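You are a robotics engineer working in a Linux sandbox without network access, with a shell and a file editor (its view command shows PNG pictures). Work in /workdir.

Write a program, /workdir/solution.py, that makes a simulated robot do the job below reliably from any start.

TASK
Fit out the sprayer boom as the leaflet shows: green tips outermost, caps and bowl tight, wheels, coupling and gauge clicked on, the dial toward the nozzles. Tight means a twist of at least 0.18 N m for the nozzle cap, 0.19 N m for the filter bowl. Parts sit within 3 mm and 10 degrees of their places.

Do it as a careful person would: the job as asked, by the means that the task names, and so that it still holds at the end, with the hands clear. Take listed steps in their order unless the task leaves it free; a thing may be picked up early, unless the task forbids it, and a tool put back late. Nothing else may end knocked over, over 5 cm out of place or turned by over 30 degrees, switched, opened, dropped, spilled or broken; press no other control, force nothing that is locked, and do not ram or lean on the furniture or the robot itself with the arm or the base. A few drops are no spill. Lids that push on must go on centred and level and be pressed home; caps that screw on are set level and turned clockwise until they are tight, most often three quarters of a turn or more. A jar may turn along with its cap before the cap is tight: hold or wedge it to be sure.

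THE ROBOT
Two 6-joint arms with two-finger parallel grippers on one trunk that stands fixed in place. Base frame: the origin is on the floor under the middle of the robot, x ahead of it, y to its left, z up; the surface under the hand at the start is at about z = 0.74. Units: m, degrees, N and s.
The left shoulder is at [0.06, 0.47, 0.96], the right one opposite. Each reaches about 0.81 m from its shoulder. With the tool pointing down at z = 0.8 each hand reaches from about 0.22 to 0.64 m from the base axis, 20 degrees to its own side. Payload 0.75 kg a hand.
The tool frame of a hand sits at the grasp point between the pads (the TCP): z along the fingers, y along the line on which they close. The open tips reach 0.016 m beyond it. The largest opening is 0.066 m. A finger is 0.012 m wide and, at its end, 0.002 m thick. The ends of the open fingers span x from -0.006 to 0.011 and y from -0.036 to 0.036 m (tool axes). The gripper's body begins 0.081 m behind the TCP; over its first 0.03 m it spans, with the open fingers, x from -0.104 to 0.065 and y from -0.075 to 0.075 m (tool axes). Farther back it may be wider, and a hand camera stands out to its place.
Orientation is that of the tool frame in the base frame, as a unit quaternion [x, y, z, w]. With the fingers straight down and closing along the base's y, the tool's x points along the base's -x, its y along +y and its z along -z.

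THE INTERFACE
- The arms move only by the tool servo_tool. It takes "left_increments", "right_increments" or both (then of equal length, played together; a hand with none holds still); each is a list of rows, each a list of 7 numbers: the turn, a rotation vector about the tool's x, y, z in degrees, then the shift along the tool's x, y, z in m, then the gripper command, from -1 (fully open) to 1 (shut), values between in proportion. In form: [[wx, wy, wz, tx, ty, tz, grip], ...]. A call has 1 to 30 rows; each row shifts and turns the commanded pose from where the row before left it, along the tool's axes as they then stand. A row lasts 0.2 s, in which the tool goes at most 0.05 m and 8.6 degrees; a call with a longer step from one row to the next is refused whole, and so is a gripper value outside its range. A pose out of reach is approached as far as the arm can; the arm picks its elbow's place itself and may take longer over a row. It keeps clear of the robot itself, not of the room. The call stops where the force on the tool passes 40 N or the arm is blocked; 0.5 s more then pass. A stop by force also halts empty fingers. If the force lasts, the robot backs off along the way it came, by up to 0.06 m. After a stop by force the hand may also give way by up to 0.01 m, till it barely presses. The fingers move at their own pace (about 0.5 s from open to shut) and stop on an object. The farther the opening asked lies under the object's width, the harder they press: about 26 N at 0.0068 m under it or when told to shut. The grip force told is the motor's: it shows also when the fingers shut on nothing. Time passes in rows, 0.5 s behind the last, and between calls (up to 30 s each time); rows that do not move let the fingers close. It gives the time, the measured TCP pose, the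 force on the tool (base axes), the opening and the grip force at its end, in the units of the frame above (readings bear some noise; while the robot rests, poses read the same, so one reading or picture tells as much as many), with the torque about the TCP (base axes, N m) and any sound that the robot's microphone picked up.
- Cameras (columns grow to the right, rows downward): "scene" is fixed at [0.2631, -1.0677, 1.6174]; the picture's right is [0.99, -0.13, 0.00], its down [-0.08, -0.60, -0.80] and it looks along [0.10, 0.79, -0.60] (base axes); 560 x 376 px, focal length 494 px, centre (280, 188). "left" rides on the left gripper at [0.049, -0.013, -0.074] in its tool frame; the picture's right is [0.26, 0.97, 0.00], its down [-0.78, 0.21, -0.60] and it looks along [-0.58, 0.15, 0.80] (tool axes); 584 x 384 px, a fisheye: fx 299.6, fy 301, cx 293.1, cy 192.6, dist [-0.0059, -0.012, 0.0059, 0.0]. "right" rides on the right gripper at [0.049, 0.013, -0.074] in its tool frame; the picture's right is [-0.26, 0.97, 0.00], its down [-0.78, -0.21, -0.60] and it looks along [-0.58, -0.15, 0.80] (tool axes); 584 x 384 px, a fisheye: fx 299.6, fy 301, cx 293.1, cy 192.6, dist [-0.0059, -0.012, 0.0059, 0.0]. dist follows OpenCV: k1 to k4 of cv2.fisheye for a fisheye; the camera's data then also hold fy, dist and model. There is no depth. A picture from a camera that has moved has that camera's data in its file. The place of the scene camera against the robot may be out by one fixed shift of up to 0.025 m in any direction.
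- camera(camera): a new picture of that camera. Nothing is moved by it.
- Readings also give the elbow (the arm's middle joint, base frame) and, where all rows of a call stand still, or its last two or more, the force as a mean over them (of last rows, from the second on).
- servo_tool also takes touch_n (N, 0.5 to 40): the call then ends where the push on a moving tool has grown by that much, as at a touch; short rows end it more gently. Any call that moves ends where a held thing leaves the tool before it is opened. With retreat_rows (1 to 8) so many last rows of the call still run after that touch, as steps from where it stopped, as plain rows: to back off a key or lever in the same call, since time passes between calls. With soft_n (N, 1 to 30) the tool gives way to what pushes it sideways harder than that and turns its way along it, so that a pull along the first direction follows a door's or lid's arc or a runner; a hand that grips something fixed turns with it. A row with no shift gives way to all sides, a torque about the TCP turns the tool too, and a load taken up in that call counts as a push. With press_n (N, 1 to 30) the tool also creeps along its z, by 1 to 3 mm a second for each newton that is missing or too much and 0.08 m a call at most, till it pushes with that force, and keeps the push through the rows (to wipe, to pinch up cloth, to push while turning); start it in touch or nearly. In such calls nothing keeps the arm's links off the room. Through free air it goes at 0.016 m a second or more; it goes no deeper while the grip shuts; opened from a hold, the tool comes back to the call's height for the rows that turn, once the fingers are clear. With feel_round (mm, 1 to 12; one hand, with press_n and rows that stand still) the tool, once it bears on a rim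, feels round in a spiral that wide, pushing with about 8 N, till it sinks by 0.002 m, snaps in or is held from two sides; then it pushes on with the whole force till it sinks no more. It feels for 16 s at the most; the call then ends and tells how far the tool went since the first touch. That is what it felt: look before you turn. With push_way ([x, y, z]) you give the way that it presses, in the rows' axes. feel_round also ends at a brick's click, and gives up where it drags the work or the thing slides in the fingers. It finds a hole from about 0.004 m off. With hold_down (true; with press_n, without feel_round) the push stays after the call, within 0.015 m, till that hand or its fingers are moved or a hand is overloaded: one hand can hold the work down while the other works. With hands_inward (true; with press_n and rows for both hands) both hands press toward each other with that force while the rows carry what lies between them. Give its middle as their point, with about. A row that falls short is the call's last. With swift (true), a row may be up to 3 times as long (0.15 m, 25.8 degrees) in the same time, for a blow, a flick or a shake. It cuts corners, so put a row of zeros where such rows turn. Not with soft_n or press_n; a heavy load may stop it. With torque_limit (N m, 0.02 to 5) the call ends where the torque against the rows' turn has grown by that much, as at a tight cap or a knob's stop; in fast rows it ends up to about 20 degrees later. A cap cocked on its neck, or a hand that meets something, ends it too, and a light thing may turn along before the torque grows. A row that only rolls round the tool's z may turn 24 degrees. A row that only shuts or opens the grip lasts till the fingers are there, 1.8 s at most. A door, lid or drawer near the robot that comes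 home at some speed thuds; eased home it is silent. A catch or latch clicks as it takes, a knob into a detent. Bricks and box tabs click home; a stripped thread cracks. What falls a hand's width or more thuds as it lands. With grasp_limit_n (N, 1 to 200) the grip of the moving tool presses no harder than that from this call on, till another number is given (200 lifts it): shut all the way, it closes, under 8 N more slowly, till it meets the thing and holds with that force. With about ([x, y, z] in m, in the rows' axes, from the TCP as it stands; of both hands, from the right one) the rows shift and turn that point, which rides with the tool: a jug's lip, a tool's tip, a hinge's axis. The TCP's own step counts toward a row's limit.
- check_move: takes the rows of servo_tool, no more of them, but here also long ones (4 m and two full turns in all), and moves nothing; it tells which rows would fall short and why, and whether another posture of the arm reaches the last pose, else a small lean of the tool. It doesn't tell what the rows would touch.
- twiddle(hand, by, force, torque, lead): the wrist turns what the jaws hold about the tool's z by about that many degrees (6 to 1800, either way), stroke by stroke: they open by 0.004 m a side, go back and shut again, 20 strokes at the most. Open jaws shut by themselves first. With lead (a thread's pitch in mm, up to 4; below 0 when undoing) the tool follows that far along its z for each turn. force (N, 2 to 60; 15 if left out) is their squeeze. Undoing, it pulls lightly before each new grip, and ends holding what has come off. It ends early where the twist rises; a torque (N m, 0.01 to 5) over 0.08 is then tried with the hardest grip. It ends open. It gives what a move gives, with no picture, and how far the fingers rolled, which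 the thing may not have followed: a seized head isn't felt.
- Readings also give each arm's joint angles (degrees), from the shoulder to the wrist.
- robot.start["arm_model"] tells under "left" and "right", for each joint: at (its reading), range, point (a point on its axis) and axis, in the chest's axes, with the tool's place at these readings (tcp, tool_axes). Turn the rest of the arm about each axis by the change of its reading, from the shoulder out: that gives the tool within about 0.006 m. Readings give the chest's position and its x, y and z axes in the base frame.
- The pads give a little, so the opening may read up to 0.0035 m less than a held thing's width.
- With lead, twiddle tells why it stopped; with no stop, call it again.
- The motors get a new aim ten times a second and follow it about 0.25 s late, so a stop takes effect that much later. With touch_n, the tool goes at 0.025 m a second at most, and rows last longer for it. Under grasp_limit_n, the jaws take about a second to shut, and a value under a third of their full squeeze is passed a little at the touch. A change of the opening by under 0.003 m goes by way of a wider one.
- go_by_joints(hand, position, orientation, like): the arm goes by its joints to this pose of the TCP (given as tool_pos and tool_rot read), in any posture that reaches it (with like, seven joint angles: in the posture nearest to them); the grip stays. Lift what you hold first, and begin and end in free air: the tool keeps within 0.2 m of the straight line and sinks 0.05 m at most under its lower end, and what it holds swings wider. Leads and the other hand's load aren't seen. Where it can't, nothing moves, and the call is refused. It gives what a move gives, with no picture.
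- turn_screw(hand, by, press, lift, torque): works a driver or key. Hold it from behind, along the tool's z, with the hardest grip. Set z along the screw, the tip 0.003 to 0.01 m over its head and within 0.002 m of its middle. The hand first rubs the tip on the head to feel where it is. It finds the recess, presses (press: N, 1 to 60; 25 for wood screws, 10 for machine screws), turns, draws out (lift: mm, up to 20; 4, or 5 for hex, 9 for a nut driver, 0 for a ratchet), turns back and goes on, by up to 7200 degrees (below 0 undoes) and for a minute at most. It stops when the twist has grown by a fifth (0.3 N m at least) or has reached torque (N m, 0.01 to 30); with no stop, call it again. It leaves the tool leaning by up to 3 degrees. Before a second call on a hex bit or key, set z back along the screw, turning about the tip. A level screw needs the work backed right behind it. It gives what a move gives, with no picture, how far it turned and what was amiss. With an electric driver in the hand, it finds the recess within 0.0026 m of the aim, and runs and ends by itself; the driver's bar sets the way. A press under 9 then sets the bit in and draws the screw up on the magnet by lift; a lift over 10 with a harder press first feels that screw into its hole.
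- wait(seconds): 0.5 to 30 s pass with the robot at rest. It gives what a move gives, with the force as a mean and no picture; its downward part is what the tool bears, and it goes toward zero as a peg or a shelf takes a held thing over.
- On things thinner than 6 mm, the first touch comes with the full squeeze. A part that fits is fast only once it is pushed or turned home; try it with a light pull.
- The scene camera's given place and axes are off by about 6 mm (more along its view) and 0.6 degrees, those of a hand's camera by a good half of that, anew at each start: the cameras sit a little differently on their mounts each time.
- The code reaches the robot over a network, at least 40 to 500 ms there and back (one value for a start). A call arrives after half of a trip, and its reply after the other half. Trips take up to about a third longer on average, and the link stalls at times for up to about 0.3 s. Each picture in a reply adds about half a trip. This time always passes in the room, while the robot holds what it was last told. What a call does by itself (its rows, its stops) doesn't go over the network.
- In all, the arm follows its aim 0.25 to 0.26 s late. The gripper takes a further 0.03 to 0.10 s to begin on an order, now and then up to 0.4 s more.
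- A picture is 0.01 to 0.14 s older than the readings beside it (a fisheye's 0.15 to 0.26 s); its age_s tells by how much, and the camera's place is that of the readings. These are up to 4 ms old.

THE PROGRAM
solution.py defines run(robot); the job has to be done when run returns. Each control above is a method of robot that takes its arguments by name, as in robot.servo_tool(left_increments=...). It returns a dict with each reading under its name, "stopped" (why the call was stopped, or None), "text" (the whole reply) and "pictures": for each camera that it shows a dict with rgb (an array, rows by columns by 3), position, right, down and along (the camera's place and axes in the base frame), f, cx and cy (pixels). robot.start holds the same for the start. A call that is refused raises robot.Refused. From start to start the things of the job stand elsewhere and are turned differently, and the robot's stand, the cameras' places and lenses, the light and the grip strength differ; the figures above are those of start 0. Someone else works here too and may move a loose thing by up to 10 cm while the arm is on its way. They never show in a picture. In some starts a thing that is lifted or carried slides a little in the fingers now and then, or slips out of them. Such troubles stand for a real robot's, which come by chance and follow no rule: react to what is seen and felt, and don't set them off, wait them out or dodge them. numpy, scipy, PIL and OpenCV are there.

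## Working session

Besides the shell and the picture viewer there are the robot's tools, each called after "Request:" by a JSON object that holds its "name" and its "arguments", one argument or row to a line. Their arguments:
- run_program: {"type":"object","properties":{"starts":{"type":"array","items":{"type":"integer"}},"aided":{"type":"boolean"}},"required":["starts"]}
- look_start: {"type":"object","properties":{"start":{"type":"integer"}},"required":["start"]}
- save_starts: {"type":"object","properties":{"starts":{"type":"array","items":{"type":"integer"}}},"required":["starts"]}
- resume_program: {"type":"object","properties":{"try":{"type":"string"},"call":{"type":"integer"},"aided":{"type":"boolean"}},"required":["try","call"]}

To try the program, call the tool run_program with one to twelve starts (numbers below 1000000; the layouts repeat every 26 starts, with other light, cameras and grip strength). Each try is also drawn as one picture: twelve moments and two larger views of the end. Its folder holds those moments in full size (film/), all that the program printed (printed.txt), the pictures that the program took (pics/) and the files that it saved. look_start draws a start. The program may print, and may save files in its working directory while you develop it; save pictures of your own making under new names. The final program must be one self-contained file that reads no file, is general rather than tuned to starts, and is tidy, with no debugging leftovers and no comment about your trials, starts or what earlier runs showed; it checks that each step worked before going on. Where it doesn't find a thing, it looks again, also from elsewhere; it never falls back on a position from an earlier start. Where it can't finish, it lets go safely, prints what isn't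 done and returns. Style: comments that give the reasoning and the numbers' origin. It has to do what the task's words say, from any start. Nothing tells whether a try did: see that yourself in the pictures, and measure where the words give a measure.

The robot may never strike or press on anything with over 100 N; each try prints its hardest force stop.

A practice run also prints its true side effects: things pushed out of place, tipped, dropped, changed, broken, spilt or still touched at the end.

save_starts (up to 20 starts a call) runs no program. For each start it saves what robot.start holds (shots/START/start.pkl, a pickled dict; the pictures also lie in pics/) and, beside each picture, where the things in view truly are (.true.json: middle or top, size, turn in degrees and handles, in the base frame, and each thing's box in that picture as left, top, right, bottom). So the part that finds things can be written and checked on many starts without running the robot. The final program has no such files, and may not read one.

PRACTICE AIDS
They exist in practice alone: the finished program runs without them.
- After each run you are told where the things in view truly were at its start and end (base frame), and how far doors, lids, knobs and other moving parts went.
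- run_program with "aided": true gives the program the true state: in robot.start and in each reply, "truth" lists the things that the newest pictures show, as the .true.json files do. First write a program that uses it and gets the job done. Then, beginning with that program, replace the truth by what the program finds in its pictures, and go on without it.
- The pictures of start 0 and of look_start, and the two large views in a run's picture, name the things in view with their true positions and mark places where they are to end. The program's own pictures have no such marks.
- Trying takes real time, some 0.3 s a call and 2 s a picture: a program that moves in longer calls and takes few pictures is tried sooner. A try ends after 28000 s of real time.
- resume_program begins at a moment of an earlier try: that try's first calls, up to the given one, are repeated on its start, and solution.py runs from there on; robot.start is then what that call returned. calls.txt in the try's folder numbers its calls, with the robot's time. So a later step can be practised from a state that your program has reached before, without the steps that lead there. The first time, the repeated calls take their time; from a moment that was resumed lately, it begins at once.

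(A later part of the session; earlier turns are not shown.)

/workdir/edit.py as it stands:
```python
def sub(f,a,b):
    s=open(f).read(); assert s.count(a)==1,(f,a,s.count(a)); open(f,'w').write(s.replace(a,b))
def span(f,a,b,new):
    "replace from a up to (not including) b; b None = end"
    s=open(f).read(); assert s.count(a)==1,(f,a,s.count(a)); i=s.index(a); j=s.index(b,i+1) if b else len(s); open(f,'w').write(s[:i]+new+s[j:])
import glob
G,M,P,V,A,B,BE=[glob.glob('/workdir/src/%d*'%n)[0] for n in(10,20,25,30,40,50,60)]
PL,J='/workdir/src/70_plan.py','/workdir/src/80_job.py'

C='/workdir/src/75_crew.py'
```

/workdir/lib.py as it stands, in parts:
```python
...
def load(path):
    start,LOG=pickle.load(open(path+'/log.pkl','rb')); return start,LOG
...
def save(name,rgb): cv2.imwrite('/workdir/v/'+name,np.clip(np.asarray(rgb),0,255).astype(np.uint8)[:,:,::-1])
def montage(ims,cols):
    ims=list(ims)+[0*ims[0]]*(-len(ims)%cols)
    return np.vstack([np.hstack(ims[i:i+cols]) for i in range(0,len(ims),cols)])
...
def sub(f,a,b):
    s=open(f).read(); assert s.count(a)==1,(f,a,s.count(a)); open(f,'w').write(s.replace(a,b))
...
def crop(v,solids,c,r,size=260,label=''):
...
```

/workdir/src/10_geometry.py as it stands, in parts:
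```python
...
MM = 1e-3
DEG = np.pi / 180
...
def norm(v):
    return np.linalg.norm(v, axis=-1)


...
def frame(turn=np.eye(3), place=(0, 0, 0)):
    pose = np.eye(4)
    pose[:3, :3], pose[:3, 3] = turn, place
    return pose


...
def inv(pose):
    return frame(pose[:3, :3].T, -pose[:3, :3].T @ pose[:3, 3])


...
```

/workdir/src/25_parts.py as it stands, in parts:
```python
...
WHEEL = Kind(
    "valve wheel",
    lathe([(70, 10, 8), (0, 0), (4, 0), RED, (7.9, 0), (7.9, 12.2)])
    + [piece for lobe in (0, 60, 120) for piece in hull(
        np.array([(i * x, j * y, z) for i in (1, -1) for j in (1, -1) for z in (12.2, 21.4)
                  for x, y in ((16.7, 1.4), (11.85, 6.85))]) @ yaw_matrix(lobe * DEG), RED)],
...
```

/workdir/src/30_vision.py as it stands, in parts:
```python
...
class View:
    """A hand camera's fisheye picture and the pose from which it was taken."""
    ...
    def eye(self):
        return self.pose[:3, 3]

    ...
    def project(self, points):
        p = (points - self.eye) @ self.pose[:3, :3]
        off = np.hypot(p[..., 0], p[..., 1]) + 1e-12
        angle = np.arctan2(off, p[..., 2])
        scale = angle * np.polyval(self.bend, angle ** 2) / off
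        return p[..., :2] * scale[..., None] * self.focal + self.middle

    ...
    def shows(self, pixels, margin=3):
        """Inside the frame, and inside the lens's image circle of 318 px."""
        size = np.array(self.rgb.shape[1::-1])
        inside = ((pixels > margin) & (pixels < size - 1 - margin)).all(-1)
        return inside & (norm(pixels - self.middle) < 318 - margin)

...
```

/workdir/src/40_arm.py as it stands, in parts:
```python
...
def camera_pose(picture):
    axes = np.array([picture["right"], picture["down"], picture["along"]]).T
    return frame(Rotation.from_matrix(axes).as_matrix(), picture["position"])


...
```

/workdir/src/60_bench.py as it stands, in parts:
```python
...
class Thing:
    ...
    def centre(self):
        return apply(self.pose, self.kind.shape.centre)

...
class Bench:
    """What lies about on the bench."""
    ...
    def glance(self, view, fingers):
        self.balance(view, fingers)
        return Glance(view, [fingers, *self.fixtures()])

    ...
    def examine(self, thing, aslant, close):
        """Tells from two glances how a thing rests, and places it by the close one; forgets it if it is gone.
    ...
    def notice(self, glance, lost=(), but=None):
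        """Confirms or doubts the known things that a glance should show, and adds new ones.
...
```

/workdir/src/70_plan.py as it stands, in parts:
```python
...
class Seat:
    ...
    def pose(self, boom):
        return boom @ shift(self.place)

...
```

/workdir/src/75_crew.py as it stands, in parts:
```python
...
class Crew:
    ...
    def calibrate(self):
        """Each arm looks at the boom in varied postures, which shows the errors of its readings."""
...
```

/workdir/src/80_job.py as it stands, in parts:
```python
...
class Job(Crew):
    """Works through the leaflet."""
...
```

```bash
cd /workdir && cat src/30_vision.py src/50_boom.py
```

```text
# ---------------------------------------------------------------- seeing

def tone(rgb):
    """Log brightness and two log colour ratios.

    Differences of these do not change with exposure or colour cast. The
    ratios weigh more, since shade and gloss change mostly the brightness.
    """
    mix = np.array([[1 / 3, 1.0, 0.5], [1 / 3, -1.0, 0.5], [1 / 3, 0.0, -1.0]], np.float32)
    return np.log(np.asarray(rgb, np.float32) + 12) @ mix


def sample(image, pixels):
    flat = np.asarray(pixels, np.float32).reshape(-1, 2)
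    padded = np.pad(flat, ((0, 1024 - len(flat) % 1024), (0, 0))).reshape(-1, 1024, 2)
    values = cv2.remap(image, padded, None, cv2.INTER_LINEAR, borderMode=cv2.BORDER_REPLICATE)
    return values.reshape(-1, *image.shape[2:])[:len(flat)].reshape(pixels.shape[:-1] + image.shape[2:])


class View:
    """A hand camera's fisheye picture and the pose from which it was taken."""

    def __init__(self, picture, pose, angles=None):
        self.rgb = cv2.GaussianBlur(np.asarray(picture["rgb"], np.float32), (0, 0), 0.6)
        self.focal = np.array([picture["f"], picture["fy"]])
        self.middle = np.array([picture["cx"], picture["cy"]]) - PIXEL_CENTRE
        self.bend = [*picture["dist"][::-1], 1.0]
        self.pose, self.angles = pose, angles

    @property
    def eye(self):
        return self.pose[:3, 3]

    def moved(self, pose):
        other = copy.copy(self)
        other.pose = pose
        return other

    def project(self, points):
        p = (points - self.eye) @ self.pose[:3, :3]
        off = np.hypot(p[..., 0], p[..., 1]) + 1e-12
        angle = np.arctan2(off, p[..., 2])
        scale = angle * np.polyval(self.bend, angle ** 2) / off
        return p[..., :2] * scale[..., None] * self.focal + self.middle

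    def rays(self, pixels):
        p = (pixels - self.middle) / self.focal
        angle = bent = norm(p)
        for _ in range(3):
            angle = bent / np.polyval(self.bend, angle ** 2)
        rays = np.concatenate([unit(p) * np.sin(angle)[..., None], np.cos(angle)[..., None]], -1)
        return rays @ self.pose[:3, :3].T

    def on_level(self, pixels, z):
        """Where the pixels' rays come down to a height."""
        rays = self.rays(pixels)
        return self.eye + rays * (z - self.eye[2]) / np.minimum(rays[..., 2:], -1e-3)

    def shows(self, pixels, margin=3):
        """Inside the frame, and inside the lens's image circle of 318 px."""
        size = np.array(self.rgb.shape[1::-1])
        inside = ((pixels > margin) & (pixels < size - 1 - margin)).all(-1)
        return inside & (norm(pixels - self.middle) < 318 - margin)

    def expect(self, pixels, scene):
        """Depth and colour that the scene, a list of (shape, pose), gives these pixels."""
        rays = self.rays(pixels)
        depth, colour = np.full(len(rays), np.inf), np.tile(np.array(TABLE, float), (len(rays), 1))
        for shape, pose in scene:
            to_centre = apply(pose, shape.centre) - self.eye
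            near = np.flatnonzero(norm(np.cross(rays, to_centre)) < shape.radius)
            if len(near):
                d, c = shape.cast(apply(inv(pose), self.eye), rays[near] @ pose[:3, :3])
                nearer = d < depth[near]
                depth[near[nearer]], colour[near[nearer]] = d[nearer], c[nearer]
        return depth, colour

    def render(self, scene, step=4):
        """Coarse pictures of the scene's depth and colour."""
        rows, columns = (np.arange(step / 2 - 0.5, n, step) for n in self.rgb.shape[:2])
        return [cv2.resize(np.float32(values).reshape(len(rows), len(columns), -1), self.rgb.shape[1::-1],
                           interpolation=cv2.INTER_NEAREST)
                for values in self.expect(grid(rows, columns)[:, ::-1], scene)]


class Edges:
    """A shape's visible edges in one view, each with the steps of colour found across it."""

    CHOICES = 3     # steps kept for each edge, since a shadow's may be the strongest

    def __init__(self, view, shape, pose, others, reach):
        points, tangents = shape.edges(apply(inv(pose), view.eye))
        world = apply(pose, points)
        pixels = view.project(world)
        run = view.project(apply(pose, points + 1e-4 * tangents)) - pixels
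        normals = unit(run[:, ::-1] * [1, -1])
        scene = [(shape, pose), *others]
        keep = np.flatnonzero(view.shows(pixels))
        keep = keep[view.expect(pixels[keep], scene)[0] > norm(world[keep] - view.eye) - 0.5 * MM]
        before, after = (view.expect(pixels[keep] + s * normals[keep], scene)[1] for s in (-0.4, 0.4))
        step = tone(after) - tone(before)
        clear = norm(step) > 0.25
        keep, step, paint = keep[clear], step[clear], unit(after - before)[clear]
        self.view, self.index, self.points, self.normals = view, keep, points[keep], normals[keep]

        offsets = np.arange(-reach - 2, reach + 3)
        lines = pixels[keep, None] + offsets[:, None] * self.normals[:, None]
        aside = unit(run[keep])[:, None]
        colours = sum(sample(view.rgb, lines + s * aside) for s in (-1, 0, 1)) / 3
        slope = np.einsum("nkc,nc->nk", colours[:, 2:] - colours[:, :-2], paint)
        low, peak, high = slope[:, :-2], slope[:, 1:-1], slope[:, 2:]
        seen = tone(colours[:, 4:]) - tone(colours[:, :-4])
        along = np.maximum(np.einsum("nkc,nc->nk", seen, unit(step)), 0)
        # A step counts by how much of the expected one it has, and how well its hue agrees.
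        score = np.clip(1.8 * along / norm(step)[:, None] - 0.25, 0, 1) * (along / (norm(seen) + 1e-6)) ** 3
        score *= (peak > low) & (peak >= high) & (peak > 4) & view.shows(lines[:, 2:-2], 2)
        place = offsets[2:-2] + 0.5 * (high - low) / np.maximum(2 * peak - low - high, 1e-6)
        best = np.argsort(-score * (1 - 0.3 * abs(offsets[2:-2]) / reach), 1)[:, :self.CHOICES]
        self.score = np.take_along_axis(score, best, 1)
        self.found = (np.clip(np.take_along_axis(place, best, 1), -99, 99)
                      + (pixels[keep] * self.normals).sum(1)[:, None])

    def across(self, world):
        return (self.view.project(world) * self.normals).sum(-1)

    def match(self, pose, centre, blur):
        """Each edge's miss in pixels, its weight, and its change with a turn and shift of the pose."""
        world = apply(pose, self.points)
        here = self.across(world)
        gradient = ((self.across(world + 1e-5 * np.eye(3)[:, None]) - here) / 1e-5).T
        miss = self.found - here[:, None]
        weight = self.score * np.exp(-0.5 * (miss / blur) ** 2)
        total = weight.sum(1) + 1e-12
        slope = np.c_[np.cross(world - centre, gradient), gradient]
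        return (weight * miss).sum(1) / total, total / (total + 0.15), slope


class Fit:
    """The pose at which a shape's edges lie best on those of some views.

    belief is the information on the starting pose: a turn about the pivot (a
    point of the shape, else its centre), then a shift, in the room's axes. share
    is the part of the edges in sight that were found, count their number.
    """

    EDGE_NOISE = 1.5    # px; more than the scatter, since neighbours err alike

    def __init__(self, views, shape, pose, belief, reaches, pivot=None):
        start, self.pose, pivot = pose, pose, shape.centre if pivot is None else pivot
        for reach in reaches:
            edges = [Edges(view, shape, self.pose, others, reach) for view, others in views]
            for blur in np.geomspace(0.6 * reach, max(0.8, 0.15 * reach), 7):
                centre = apply(self.pose, pivot)
                miss, weight, slope = map(np.concatenate, zip(*(e.match(self.pose, centre, blur) for e in edges)))
                weighted = slope.T * weight / max(blur, self.EDGE_NOISE) ** 2
                moved = np.r_[rotvec(self.pose @ inv(start)), centre - apply(start, pivot)]
                self.information = weighted @ slope
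                change = np.linalg.solve(self.information + belief, weighted @ miss - belief @ moved)
                self.pose = shift(change[3:]) @ turn_about(centre, rot(change[:3])) @ self.pose
        self.count = weight.sum()
        self.share = self.count / (len(weight) + 5)
        self.edges = edges  #D


# ---------------------------------------------------------------- the boom, and the arms' errors

def upright(x, y, yaw=0.0, z=TABLE_Z):
    return frame(yaw_matrix(yaw), (x, y, z))


def likeliest(shape, view, others, xs, ys, yaws):
    """Of a grid of poses on the bench, the one where a large thing's pattern correlates best with the view."""
    eye, low, high = np.array([-0.1, 0, 2.0]), shape.points.min(0) - 18 * MM, shape.points.max(0) + 18 * MM
    rays = unit(grid(np.linspace(low[0], high[0], 17), np.linspace(low[1], high[1], 31), [0]) - eye)
    depth, colour = shape.cast(eye, rays)
    bench = np.isinf(depth)
    depth[bench], colour[bench] = -eye[2] / rays[bench, 2], TABLE
    points, pattern = eye + depth[:, None] * rays, tone(colour) - tone(colour).mean(0)
    image, free = cv2.GaussianBlur(tone(view.rgb), (0, 0), 2.5), np.float32(np.isinf(view.render(others)[0]))
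    best = (-1, None)
    for yaw in yaws:
        places = grid(xs, ys, [TABLE_Z])
        pixels = view.project(points @ yaw_matrix(yaw).T + places[:, None])
        weight = (sample(free, pixels) * view.shows(pixels))[..., None]
        seen = sample(image, pixels)
        seen = (seen - (seen * weight).sum(1, keepdims=True) / (weight.sum(1, keepdims=True) + 1)) * weight
        score = (seen * pattern).sum((1, 2)) / np.sqrt((seen ** 2).sum((1, 2)) * (pattern ** 2).sum() + 1e-6)
        if score.max() > best[0]:
            best = (score.max(), frame(yaw_matrix(yaw), places[score.argmax()]))
    return best[1]


class Boom:
    """The boom's pose. Being rigid and rich in edges, it also serves as the arms' calibration target."""

    LOCKED = 0.4        # share of edges found; a right fit has over 0.5, a wrong one under 0.3
    # How far the readings may be out: the task gives some mm and 2 to 6 degrees.
    ERRORS = np.r_[np.array([1, 1, 1.5, 3, 3, 3, 1.5, 1.5, 1.5]) * DEG, np.array([3, 3, 3, 3]) * MM]
    PLAY = np.r_[np.array([0.25, 0.25, 0.6]) * DEG, [0.6 * MM] * 3]     # what no fixed error explains

    def __init__(self, arms):
        self.arms, self.pose, self.sightings = arms, None, []

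    def sight(self, arm, view):
        """Looks for the boom in a view, and if it is there, learns from it."""
        view = arm.placed(view)
        fingers = arm.fingers(view)
        if self.pose is None:       # anywhere that both arms might reach
            ranges = np.arange(0.36, 0.6, 0.01), np.arange(-0.4, 0.4, 0.01), np.arange(-20, 21, 5) * DEG
        else:
            steps = np.arange(-2, 3) * 0.6 if any(s[0] is arm for s in self.sightings) else np.arange(-6, 7)
            (x, y), yaw = self.pose[:2, 3], rotvec(self.pose)[2]
            ranges = x + steps * 0.01, y + steps * 0.01, yaw + steps * 2 * DEG
        fit = Fit([(view, [fingers])], BOOM, likeliest(BOOM, view, [fingers], *ranges),
                  spread(*[3 * DEG] * 3, *[12 * MM] * 3), (14, 10, 6, 3))
        if fit.share < self.LOCKED or fit.count < 100:
            return False
        hand = fingers[1]
        to_hand = np.kron(np.eye(2), hand[:3, :3].T)
        to_hand[3:, :3] = hand[:3, :3].T @ np.cross(np.eye(3), hand[:3, 3] - apply(fit.pose, BOOM.centre)).T
        doubt = to_hand @ np.linalg.inv(fit.information) @ to_hand.T + np.diag(self.PLAY ** 2)
        self.sightings.append((arm, view.angles, inv(hand) @ fit.pose, np.linalg.inv(np.linalg.cholesky(doubt))))
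        if self.pose is None:
            self.pose = fit.pose
        self._solve()
        return True

    def touch_up(self, arm, view, others):
        """Corrects where the hand is taken to be, if the view shows enough of the boom; gives the view so placed.

        The calibration is good to about 1 mm, so a fit that asks for over 4 mm has caught the wrong edges.
        """
        view = arm.placed(view)
        fingers = arm.fingers(view)
        pivot, belief = (inv(self.pose) @ fingers[1])[:3, 3], spread(*[0.3 * DEG] * 3, *[1 * MM] * 3)
        fit = Fit([(view, [fingers, *others])], BOOM_CLOSE_UP, self.pose, belief, (6, 3), pivot)
        note('    boom', round(fit.share, 2), round(fit.count), -apply(fit.pose - self.pose, pivot) / MM, rotvec(self.pose @ inv(fit.pose)) / DEG)  #D
        if fit.share > 0.8 * self.LOCKED and fit.count > 60 and norm(apply(fit.pose - self.pose, pivot)) < 4 * MM:
            arm.touch_up = self.pose @ inv(fit.pose)
        return view.moved(arm.hand @ arm.mount)

    def near(self, point, margin):
        return (abs(apply(inv(self.pose), point)[:2]) < np.multiply(PLATE_HALF, MM) + margin).all()

    def _solve(self):
        """The boom's pose, flat on the bench, and the arms' errors that best explain all sightings."""
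        def unpack(x):
            return upright(x[0] / 100, x[1] / 100, x[2] * DEG), dict(zip(self.arms, x[3:].reshape(2, -1) * self.ERRORS))

        def misses(x):
            pose, errors = unpack(x)
            rests = [(seen @ inv(pose) @ arm.hand_for(q, errors[arm]), weight)
                     for arm, q, seen, weight in self.sightings]
            return np.concatenate([x[3:]] + [weight @ np.r_[rotvec(rest), rest[:3, 3]] for rest, weight in rests])

        start = np.r_[self.pose[:2, 3] * 100, rotvec(self.pose)[2] / DEG,
                      np.concatenate([arm.error / self.ERRORS for arm in self.arms])]
        self.pose, errors = unpack(least_squares(misses, start, loss="soft_l1", f_scale=2, max_nfev=8).x)
        for arm in self.arms:
            arm.error = errors[arm]
```

```bash
cd /workdir && export OMP_NUM_THREADS=1 && cat > f1.py <<'E'
from lib import *
P='runs/021_start17632/pics/'
fs=sorted([f for f in os.listdir(P) if f.endswith('png') and 'scene' not in f],key=lambda f:int(f.split('_')[0]))
c=np.array([.469,-.005,.76]); ims=[]
for f in fs[2:52]:
    j=json.load(open(P+f[:-3]+'json')); j['rgb']=cv2.imread(P+f)[:,:,::-1]
    v=View(j,frame(np.c_[j['right'],j['down'],j['along']],j['position']))
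    if v.shows(v.project(c)) and norm(c-v.eye)<.4: ims.append(crop(v,[],c,.12,200,f[:-4]))
print(len(ims)); save('a.png',montage(ims[:40],8))
E
python3 f1.py
```

```text
32
```

View /workdir/v/a.png

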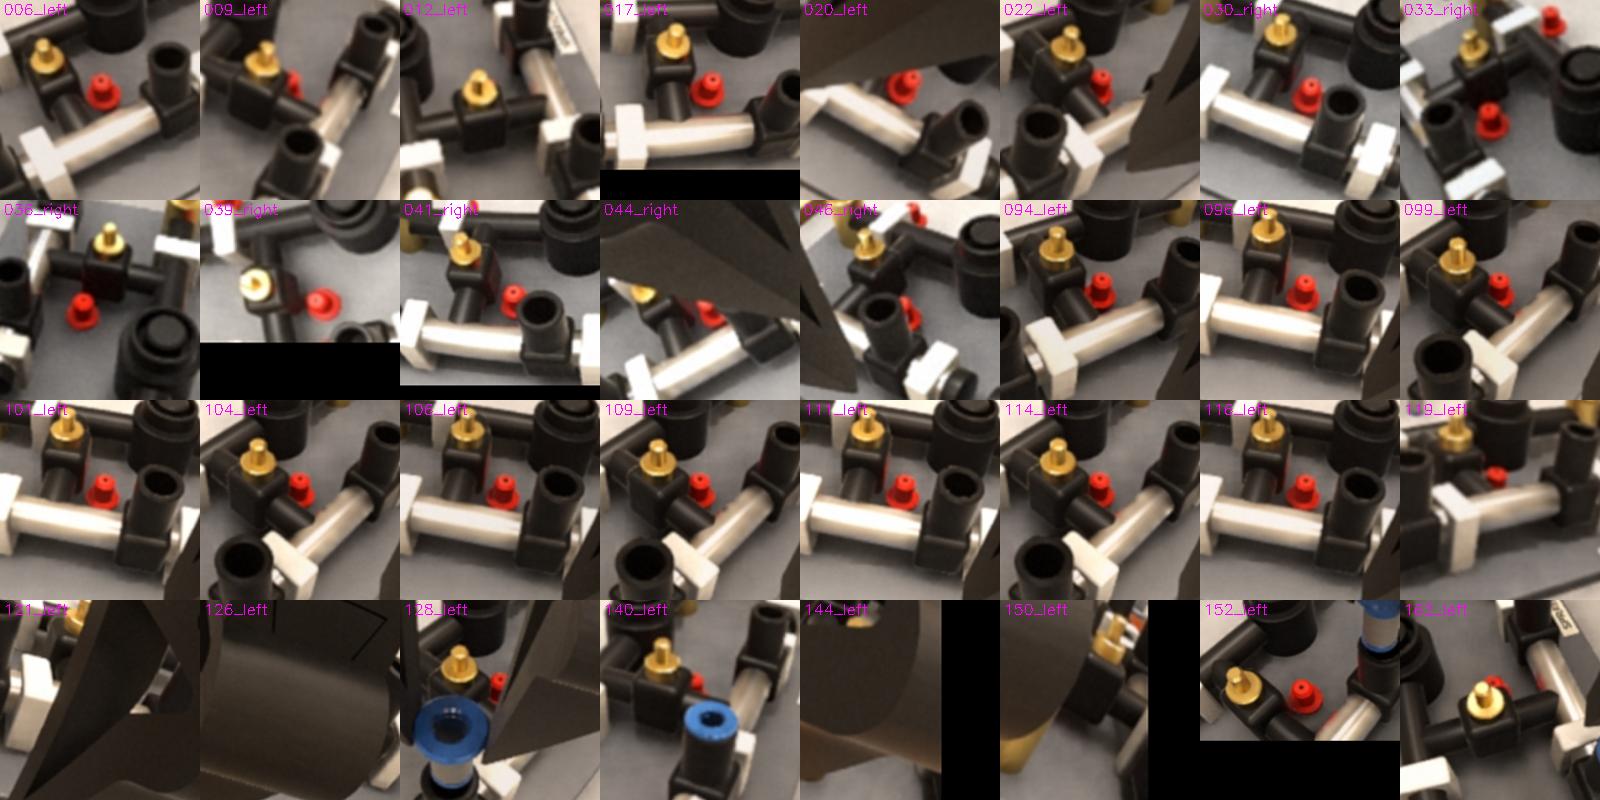

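```bash
cd /workdir && cat src/40_arm.py
```

```text
# ---------------------------------------------------------------- an arm

class Trouble(Exception):
    """A step did not work out."""


DOWNWARD = np.diag([-1.0, 1.0, -1.0])


def facing(heading, lean=0.0):
    """A hand whose camera looks along a heading, its fingers leaning that way."""
    return rot(UP * heading) @ rot(-EY * lean) @ DOWNWARD


def camera_pose(picture):
    axes = np.array([picture["right"], picture["down"], picture["along"]]).T
    return frame(Rotation.from_matrix(axes).as_matrix(), picture["position"])


def straight(start, end, step, turn=6 * DEG):
    """Evenly spaced poses from one to another."""
    way, about_axis = (end - start)[:3, 3], rotvec(end @ inv(start))
    count = int(max(norm(way) / step, norm(about_axis) / turn)) + 1
    return [frame(rot(about_axis * i / count) @ start[:3, :3], start[:3, 3] + way * i / count)
            for i in range(1, count + 1)]


class Arm:
    """One arm: its chain, the errors of its readings, and moves of its hand.

    The angles are: turn of the base, lean of the upper arm from upright, bend
    of the elbow from straight, then the wrist's roll, pitch and roll.
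    """

    STIFFNESS = np.array([100, 265, 227, 40, 75, 22])   # N m a radian, from the torques read against the joints' lag

    def __init__(self, robot, side):
        self.robot, self.side, self.reply = robot, side, robot.start
        model = robot.start["arm_model"][side]
        chest = frame(np.array(robot.start["chest axes"]).T, robot.start["chest position"])
        self.shoulder, elbow, wrist, tcp = apply(chest, [*np.array(model["point"])[[1, 3, 5]], model["tcp"]])
        self.upper, self.fore, self.last = norm(elbow - self.shoulder), norm(wrist - elbow), norm(tcp - wrist)
        upper = elbow - self.shoulder
        lean = np.arctan2(upper @ unit(level(wrist - self.shoulder)), upper[2])
        self.lean_limit = lean + (model["range"][1][1] - model["at"][1]) * DEG
        self.bounds = DEG * np.array([(-170, -90, 16, -170, 0, -173),       # a little inside the joints' ranges
                                      (170, self.lean_limit / DEG - 1.2, 170, 170, 124, 173)])
        self.tool = self.aim = self._tool_in(robot.start)
        self.given_mounts = [inv(self.tool) @ camera_pose(robot.start["pictures"][side])]
        self.mount = inv(HAND_IN_TOOL) @ self.given_mounts[0]
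        self.error = np.zeros(13)       # zeros of the joints, turn and shift of the hand, height of the base
        self.touch_up = np.eye(4)       # what the newest sight of the boom adds to that, near where it was had
        self.wanted = self.angles       # the angles at which the joints would rest, if nothing were in the way
        self.trend = np.zeros(6)        # the way that each joint last went, -1 to 1
        self.doubt = 99                 # of how far the joints rest from their aims, in units of their scatter squared
        self.push = 0.0                 # N with which it is told to press down
        self.latched = False            # whether the last sound heard was a snap, rather than the pop of one let go
        self.opening, self.view = FULL_OPENING, None

    # --- the chain

    def _tool_in(self, reply):
        return frame(Rotation.from_quat(reply[self.side + "_tool_rot"]).as_matrix(), reply[self.side + "_tool_pos"])

    def _chain(self, q):
        upper = yaw_matrix(q[0]) @ pitch_matrix(q[1])
        fore = upper @ pitch_matrix(q[2])
        tool = fore @ yaw_matrix(q[3]) @ pitch_matrix(q[4]) @ yaw_matrix(q[5])
        return frame(tool, self.shoulder + self.upper * upper[:, 2] + self.fore * fore[:, 2] + self.last * tool[:, 2])

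    def _angles(self, tool):
        x, y, z = tool[:3, 3] - self.last * tool[:3, 2] - self.shoulder
        cos = (x * x + y * y + z * z - self.upper ** 2 - self.fore ** 2) / (2 * self.upper * self.fore)
        base, bend = np.arctan2(y, x), np.arccos(min(1.0, max(-1.0, cos)))
        lean = (np.arctan2(np.hypot(x, y), z)
                - np.arctan2(self.fore * np.sin(bend), self.upper + self.fore * np.cos(bend)))
        w = (yaw_matrix(base) @ pitch_matrix(lean + bend)).T @ tool[:3, :3]
        return np.array([base, lean, bend, np.arctan2(w[1, 2], w[0, 2]),
                         np.arccos(min(1.0, max(-1.0, w[2, 2]))), np.arctan2(w[2, 1], -w[2, 0])])

    def hand_for(self, q, error):
        """Where the hand truly is when the joints read q."""
        return shift(UP * error[12]) @ self._chain(q + error[:6]) @ HAND_IN_TOOL @ frame(rot(error[6:9]), error[9:12])

    def angles_for(self, hand):
        """What the joints read when the hand truly is at this pose."""
        tool = hand @ inv(HAND_IN_TOOL @ frame(rot(self.error[6:9]), self.error[9:12]))
        return self._angles(shift(-UP * self.error[12]) @ inv(self.touch_up) @ tool) - self.error[:6]

    def strain(self, hand):
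        """How awkward a pose is for the arm: 0 at ease, about 1 near a joint's limit, 3 at it, infinite beyond.

        A nearly straight elbow or wrist counts as a limit, as the arm is unsteady there.
        """
        q = self.angles_for(hand) / DEG
        left = np.array([(self.lean_limit / DEG - 2 - q[1]) / 6, (q[2] - 18) / 30, (135 - q[2]) / 15,
                         (115 - abs(q[3])) / 80, (q[4] - 10) / 20, (120 - q[4]) / 15, (168 - abs(q[5])) / 60])
        if left.min() < 0 or hand[0, 3] - self.last * hand[0, 2] < 0.18:    # or the wrist is at the chest
            return np.inf
        used = 1 - np.minimum(left, 1)
        return (used ** 2 + 2 * used ** 8).sum()

    # --- readings

    @property
    def angles(self):
        return self._angles(self.tool)

    @property
    def hand(self):
        return self.touch_up @ self.hand_for(self.angles, self.error)

    @property
    def goal(self):
        """Where the hand was last sent."""
        return self.touch_up @ self.hand_for(self.wanted, self.error)

    @property
    def width(self):
        return self.reply[self.side + "_width"]

    @property
    def force(self):
        return np.array(self.reply[self.side + "_contact_force"])

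    def torque_about(self, point):
        """The twist on the hand about an upright axis, counter-clockwise."""
        lever = (self.hand @ inv(HAND_IN_TOOL))[:3, 3] - point
        return (self.reply[self.side + "_wrist_torque"] + np.cross(lever, self.force))[2]

    def fingers(self, view, width=None):
        """The fingers, as something that hides part of a view."""
        pieces = finger_pair(FINGER_WEDGE, width or self.width) + finger_pair(FINGER_ROOT, width or self.width)
        return Shape(pieces, 20 * MM), view.pose @ inv(self.mount)

    def placed(self, view):
        """An earlier view, placed by what is now known of the arm's errors."""
        return view.moved(self.hand_for(view.angles, self.error) @ self.mount)

    def _listen(self, text):
        for sound in re.findall(r"snap|click|pop", " ".join(re.findall(r"heard:.*", text))):
            self.latched = sound != "pop"

    def look(self):
        reply = self.robot.camera(camera=self.side)
        self._listen(reply["text"])
        picture = reply["pictures"][self.side]
        given = camera_pose(picture)
        self.given_mounts.append(inv(self.tool) @ given)
        mount = np.median(self.given_mounts, axis=0)
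        self.tool = given @ inv(frame(rot(rotvec(mount)), mount[:3, 3]))
        self.view = View(picture, self.hand @ self.mount, self.angles)
        return self.view

    def find_mount(self, views):
        """Places the camera on the hand, by where the open fingers show in its pictures; tells whether they do."""
        roots = [(Shape(finger_pair(FINGER_ROOT, FULL_OPENING), 20 * MM), np.eye(4))]
        wedges = Shape(finger_pair(FINGER_WEDGE, FULL_OPENING), 1.5 * MM)
        fit = Fit([(view.moved(self.mount), roots) for view in views], wedges, np.eye(4),
                  spread(*[1e-6] * 3, *[6 * MM] * 3), (30, 10, 3))
        note('mount', self.side, fit.share)  #D
        if fit.share > 0.4:
            self.mount = inv(fit.pose) @ self.mount
        return fit.share > 0.4

    # --- moves

    def _send(self, aims, **options):
        """Plays rows that lead the commanded pose through these; tells whether all of them ran."""
        rows, start = [], self.aim
        for end in aims:
            turn, way = rotvec(inv(start) @ end), end[:3, 3] - start[:3, 3]
            count = int(max(norm(turn) / (8.4 * DEG), norm(way) / 0.049)) + 1   # a row's limits
            rows += [np.r_[turn / count / DEG, (start[:3, :3] @ rot(turn * i / count)).T @ way / count,
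                           1 - 2 * self.opening / FULL_OPENING].tolist() for i in range(count)]
            start = end
        for first in range(0, len(rows), 30):
            self.reply = self.robot.servo_tool(**{self.side + "_increments": rows[first:first + 30]}, **options)
            self.tool = self._tool_in(self.reply)
            self._listen(self.reply["text"])
            if self.reply["stopped"] or "out of reach" in self.reply["text"]:
                self._rest_here()
                return False
        self.aim = start
        return True

    def _rest_here(self):
        self.aim, self.wanted, self.trend, self.push, self.doubt = self.tool, self.angles, np.zeros(6), 0.0, 99

    def _aim_for(self, q):
        """Friction makes each joint trail its aim, so it is aimed ahead by that much.

        The angles are half of each joint's dead band; the shoulder's grows with the reach. Without
        this the joints would set off one after the other, and a lift would begin with a 7 mm swerve.
        A push is shared out by the joints' levers; simply aiming lower would also push sideways.
        """
        place = self.hand_for(q, self.error)[:3, 3]
        levers = np.array([self.hand_for(q + step, self.error)[2, 3] - place[2] for step in 1e-5 * np.eye(6)]) / 1e-5
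        friction = np.array([0.3, 1.4 * norm(level(place - self.shoulder)), 0.32, 0.11, 0.12, 0.2]) * DEG
        return self._chain(q + self.trend * friction - self.push * levers / self.STIFFNESS)

    def follow(self, hands, rest=0, free=True, push=0.0, **options):
        """Takes the hand through these poses, one a row, then rests for some rows.

        Where a move in free air ends shows how the arm sags there, and later moves allow for that.
        Every move also scatters by about 0.7 mm, so the misses of short ones are averaged.
        """
        aims, start = [], self.wanted
        for hand in hands + hands[-1:] * max(rest, int(abs(push - self.push) / 2) + 1 - len(hands)):
            q = np.clip(self.angles_for(hand), *self.bounds)
            self.trend = np.clip(self.trend + (q - self.wanted) / (0.03 * DEG), -1, 1)
            self.wanted, self.push = q, self.push + np.clip(push - self.push, -2, 2)
            aims.append(self._aim_for(q))
        done = self._send(aims, **options)
        if free:
            if not done or norm((self.hand - self.goal)[:3, 3]) > 30 * MM:
                self._rest_here()
                raise Trouble(f"the {self.side} arm was stopped on its way")
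            self.doubt += 0.25 + (abs(self.wanted - start).max() / (10 * DEG)) ** 2
            self.doubt /= self.doubt + 1
            self.wanted = self.wanted + self.doubt * (self.angles - self.wanted)
            self.aim = self._aim_for(self.wanted)
        return done

    def go(self, hand, step=10 * MM, **options):
        return self.follow(straight(self.goal, hand, step), **options)

    def relax(self):
        """Eases the aim back to where the joints are, so that the hand neither presses on nor pulls."""
        self._send(straight(self.aim, self.tool, 4 * MM))
        aim = self.aim
        self._rest_here()
        self.aim = aim

    def settle(self, hand, within):
        """Goes to a pose, and again while the hand rests outside these bounds along its axes.

        A hand that is far off and does not budge, or is pushed up harder than friction explains, has met something.
        """
        last = np.inf
        for goes_left in range(3, -1, -1):
            self.go(hand, 3 * MM)
            miss = (inv(hand) @ self.hand)[:3, 3]
            note('      settle', miss / MM, self.force)  #D
            if (abs(miss) < within).all():
                break
            if norm(miss) > 4 * MM and (norm(miss - last) < 0.8 * MM or self.force[2] > 12 or goes_left == 0):
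                self.relax()
                raise Trouble(f"the {self.side} hand has met something")
            last = miss

    def set_opening(self, opening, **options):
        self.opening = min(opening, FULL_OPENING)
        self._send([self.aim], **options)
```

Request:
{"name": "save_starts", "arguments": {
  "starts": [17632]
}}

```text
shots/17632: start.pkl, pics/000_scene.true.json, pics/000_right.true.json, pics/000_left.true.json
```

```bash
cd /workdir && export OMP_NUM_THREADS=1 && cat >> lib.py <<'E'
class PicRobot:
    "plays a run's saved pictures back, in order"
    def __init__(s,path):
        s.P=path+'/pics/'; n=int(path.split('start')[-1])
        s.start=load(path)[0] if os.path.exists(path+'/log.pkl') else pickle.load(open(f'/workdir/shots/{n}/start.pkl','rb'))
        s.fs=sorted([f for f in os.listdir(s.P) if f.endswith('png') and not f.startswith('000')],key=lambda f:int(f.split('_')[0])); s.i=0
    def camera(s,camera):
        f=s.last=s.fs[s.i]; assert camera in f,(camera,f); s.i+=1
        j=json.load(open(s.P+f[:-3]+'json')); j['rgb']=cv2.imread(s.P+f)[:,:,::-1]; return {'text':'','pictures':{camera:j}}
def pic_crew(path):
    rb=PicRobot(path); crew=Job(rb); crew.travel=lambda *a,**k:None
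    glances=crew.calibrate()
    def nxt():
        arm=crew.arms['right' in rb.fs[rb.i]]; arm.touch_up=np.eye(4); return crew.glance(arm)
    return rb,crew,glances,nxt
E
cat > f2.py <<'E'
from lib import *
import lib
rb,crew,gl,nxt=pic_crew('runs/021_start17632'); B=crew.bench; c=np.array([.469,-.005,.76])
w0=Bench.weigh
def weigh(s,kind,pose,*a,**k):
    f=w0(s,kind,pose,*a,**k)
    if norm(f.pose[:3,3]-c)<.04 and VERB: print('      w',kind.name,round(np.arccos(f.pose[2,2])/DEG),(f.pose[:3,3]-c)/MM,'area',round(f.area*1e6),'sh %.2f lk %.2f in %.2f'%(f.share,f.likeness,f.in_sight),f.good,round(f.merit*1e6))
    return f
Bench.weigh=weigh; VERB=True
def show(n): print(n,[(t.kind.name,((t.centre-c)/MM).round().tolist(),t.credit,round(t.merit*1e6),t.sure) for t in B.things if norm(t.centre-c)<.04])
for i,g in enumerate(gl): B.notice(g); show(rb.fs[i])
while not rb.fs[rb.i].startswith('094'): B.notice(nxt()); show(rb.last)
print([(t.kind.name,t.centre.round(3).tolist()) for t in B.things if t.kind.hue==WHEEL.hue])
t=min(B.things,key=lambda t:norm(t.centre-c)); a,b=nxt(),nxt(); B.examine(t,a,b); show('ex'); print(t.pose)
E
python3 f2.py
```

```text
Traceback (most recent call last):
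  File "/workdir/f2.py", line 3, in <module>
    rb,crew,gl,nxt=pic_crew('runs/021_start17632'); B=crew.bench; c=np.array([.469,-.005,.76])
                   ~~~~~~~~^^^^^^^^^^^^^^^^^^^^^^^
  File "/workdir/lib.py", line 109, in pic_crew
    glances=crew.calibrate()
  File "/workdir/src/75_crew.py", line 75, in calibrate
    mine.append(arm.look())
                ~~~~~~~~^^
  File "/workdir/src/40_arm.py", line 147, in look
    reply = self.robot.camera(camera=self.side)
  File "/workdir/lib.py", line 105, in camera
    f=s.last=s.fs[s.i]; assert camera in f,(camera,f); s.i+=1
                               ^^^^^^^^^^^
AssertionError: ('left', '028_right.png')
```

```bash
cd /workdir && export OMP_NUM_THREADS=1 && python3 - <<'E'
from edit import *
sub('lib.py',"j['rgb']=cv2.imread(s.P+f)[:,:,::-1]; return","j['rgb']=cv2.imread(s.P+f)[:,:,::-1]; a=s.arms[camera=='right']; a.tool=camera_pose(j)@inv(a.given_mounts[0]); return")
sub('lib.py',"crew=Job(rb); crew.travel","crew=Job(rb); rb.arms=crew.arms; crew.travel")
E
python3 f2.py
```

```text
      w valve wheel 0 [ -8.46  -0.81 -10.1 ] area 315 sh 0.54 lk 0.85 in 0.50 True 171
      w valve wheel 0 [ -9.3    4.2  -10.07] area 304 sh 0.46 lk 0.80 in 0.53 True 139
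      w red tip 0 [ 2.27  2.05 -9.95] area 299 sh 0.51 lk 0.98 in 0.98 True 154
004_left.png [('valve wheel', [-8.0, -1.0, 1.0], 1, 171, False)]
      w valve wheel 0 [ -2.34  12.01 -10.11] area 232 sh 0.43 lk 0.51 in 0.61 True 99
006_left.png [('valve wheel', [-2.0, 12.0, 1.0], 2, 171, np.False_)]
      w valve wheel 0 [  6.72  11.58 -10.13] area 69 sh 0.59 lk 0.63 in 0.15 False 41
009_left.png [('valve wheel', [-2.0, 12.0, 1.0], 2, 171, np.False_)]
012_left.png [('valve wheel', [-2.0, 12.0, 1.0], 2, 171, np.False_)]
      w valve wheel 0 [ -2.51  11.65 -10.1 ] area 220 sh 0.54 lk 0.82 in 0.34 False 120
015_left.png [('valve wheel', [-2.0, 12.0, 1.0], 2, 171, np.False_)]
      w valve wheel 0 [  1.59  11.94 -10.08] area 219 sh 0.33 lk 0.47 in 0.60 False 72
017_left.png [('valve wheel', [-2.0, 12.0, 1.0], 2, 171, np.False_)]
      w valve wheel 0 [ -1.41  11.98 -10.15] area 284 sh 0.52 lk 0.81 in 0.46 True 149
020_left.png [('valve wheel', [-2.0, 12.0, 1.0], 3, 171, np.False_)]
      w valve wheel 0 [  3.02  12.55 -10.07] area 153 sh 0.36 lk 0.73 in 0.29 False 55
022_left.png [('valve wheel', [-2.0, 12.0, 1.0], 3, 171, np.False_)]
      w valve wheel 0 [ -5.     7.99 -10.12] area 52 sh 0.34 lk 0.62 in 0.11 False 18
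028_right.png [('valve wheel', [-2.0, 12.0, 1.0], 3, 171, np.False_)]
      w valve wheel 0 [ -7.58  -0.63 -10.06] area 237 sh 0.31 lk 0.53 in 0.60 False 74
030_right.png [('valve wheel', [-2.0, 12.0, 1.0], 3, 171, np.False_)]
      w valve wheel 0 [ -6.17  -1.04 -10.28] area 229 sh 0.41 lk 0.42 in 0.77 True 93
033_right.png [('valve wheel', [-6.0, -1.0, 0.0], 4, 171, np.True_)]
      w valve wheel 0 [  0.26   4.89 -10.37] area 230 sh 0.17 lk 0.33 in 0.96 False 40
036_right.png [('valve wheel', [-6.0, -1.0, 0.0], 4, 171, np.True_)]
039_right.png [('valve wheel', [-6.0, -1.0, 0.0], 3, 171, np.True_)]
      w valve wheel 0 [ -2.46  -8.2  -10.25] area 74 sh 0.24 lk 0.25 in 0.38 False 18
041_right.png [('valve wheel', [-6.0, -1.0, 0.0], 3, 171, np.True_)]
      w valve wheel 0 [ -0.98  -6.19 -10.32] area 165 sh 0.38 lk 0.83 in 0.26 False 63
044_right.png [('valve wheel', [-6.0, -1.0, 0.0], 3, 171, np.True_)]
      w valve wheel 0 [ -7.89   0.48 -10.3 ] area 121 sh 0.40 lk 0.82 in 0.20 False 48
046_right.png [('valve wheel', [-6.0, -1.0, 0.0], 3, 171, np.True_)]
050_right.png [('valve wheel', [-6.0, -1.0, 0.0], 3, 171, np.True_)]
052_right.png [('valve wheel', [-6.0, -1.0, 0.0], 3, 171, np.True_)]
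055_right.png [('valve wheel', [-6.0, -1.0, 0.0], 3, 171, np.True_)]
057_right.png [('valve wheel', [-6.0, -1.0, 0.0], 3, 171, np.True_)]
061_left.png [('valve wheel', [-6.0, -1.0, 0.0], 3, 171, np.True_)]
064_left.png [('valve wheel', [-6.0, -1.0, 0.0], 3, 171, np.True_)]
066_left.png [('valve wheel', [-6.0, -1.0, 0.0], 3, 171, np.True_)]
070_left.png [('valve wheel', [-6.0, -1.0, 0.0], 3, 171, np.True_)]
072_left.png [('valve wheel', [-6.0, -1.0, 0.0], 3, 171, np.True_)]
076_left.png [('valve wheel', [-6.0, -1.0, 0.0], 3, 171, np.True_)]
081_left.png [('valve wheel', [-6.0, -1.0, 0.0], 3, 171, np.True_)]
085_right.png [('valve wheel', [-6.0, -1.0, 0.0], 3, 171, np.True_)]
087_right.png [('valve wheel', [-6.0, -1.0, 0.0], 3, 171, np.True_)]
090_right.png [('valve wheel', [-6.0, -1.0, 0.0], 3, 171, np.True_)]
[('valve wheel', [0.463, -0.006, 0.76]), ('red tip', [0.561, 0.047, 0.751]), ('valve wheel', [0.488, -0.344, 0.751]), ('valve wheel', [0.382, -0.37, 0.751])]
      w valve wheel 88 [-19.86   2.03   4.67] area 214 sh 0.55 lk 0.77 in 0.54 True 117
      w valve wheel 90 [-20.62  -5.56   5.11] area 205 sh 0.34 lk 0.54 in 0.61 False 70
      w valve wheel 90 [-20.58  -4.63   5.14] area 212 sh 0.36 lk 0.55 in 0.60 True 77
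      w valve wheel 180 [ 0.98  5.89 11.39] area 243 sh 0.27 lk 0.71 in 0.49 False 66
      w valve wheel 180 [-2.06  7.74 11.34] area 208 sh 0.24 lk 0.51 in 0.59 False 51
      w valve wheel 180 [-9.03  1.59 11.31] area 169 sh 0.31 lk 0.62 in 0.40 False 53
      w valve wheel 61 [-14.74   0.85  -2.99] area 229 sh 0.32 lk 0.71 in 0.57 False 73
      w valve wheel 66 [-10.05  -6.31  -2.17] area 233 sh 0.17 lk 0.68 in 0.75 False 40
      w valve wheel 59 [-10.12   0.18  -3.8 ] area 205 sh 0.23 lk 0.56 in 0.82 False 47
      w valve wheel 180 [ 0.73  9.18 11.35] area 220 sh 0.23 lk 0.79 in 0.41 False 50
      w valve wheel 180 [ 5.39  9.28 11.3 ] area 230 sh 0.40 lk 0.46 in 0.74 True 92
      w valve wheel 180 [ 5.38  9.28 11.28] area 234 sh 0.41 lk 0.47 in 0.73 True 97
      w valve wheel 67 [ 2.48 19.84 -1.91] area 260 sh 0.38 lk 0.80 in 0.54 True 98
      w valve wheel 69 [ 7.16 17.61 -1.69] area 203 sh 0.20 lk 0.37 in 0.77 False 42
      w valve wheel 74 [ 0.5  18.6  -0.93] area 236 sh 0.35 lk 0.61 in 0.57 False 83
      w valve wheel 86 [-17.27  18.1    4.35] area 221 sh 0.54 lk 0.70 in 0.46 True 120
      w valve wheel 86 [-17.58  13.87   4.17] area 242 sh 0.52 lk 0.48 in 0.75 True 126
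      w valve wheel 86 [-17.49  14.22   4.3 ] area 244 sh 0.54 lk 0.47 in 0.76 True 131
      w valve wheel 0 [-4.4  11.53 -9.95] area 224 sh 0.19 lk 0.62 in 0.49 False 43
      w valve wheel 0 [ -4.96   9.53 -10.23] area 232 sh 0.40 lk 0.48 in 0.67 True 94
      w valve wheel 0 [ -4.78   9.58 -10.28] area 232 sh 0.39 lk 0.48 in 0.67 True 90
      w valve wheel 0 [-1.72 12.91 -9.94] area 252 sh 0.24 lk 0.74 in 0.46 False 59
      w valve wheel 0 [ -5.25   9.42 -10.12] area 229 sh 0.38 lk 0.46 in 0.68 True 88
      w valve wheel 0 [ -4.83   9.6  -10.33] area 236 sh 0.47 lk 0.47 in 0.68 True 110
ex [('valve wheel', [-7.0, 11.0, 5.0], 4, 171, np.True_)]
[[ 0.23  0.18  0.96  0.45]
 [ 0.6   0.75 -0.28  0.01]
 [-0.77  0.64  0.06  0.76]
 [ 0.    0.    0.    1.  ]]
```

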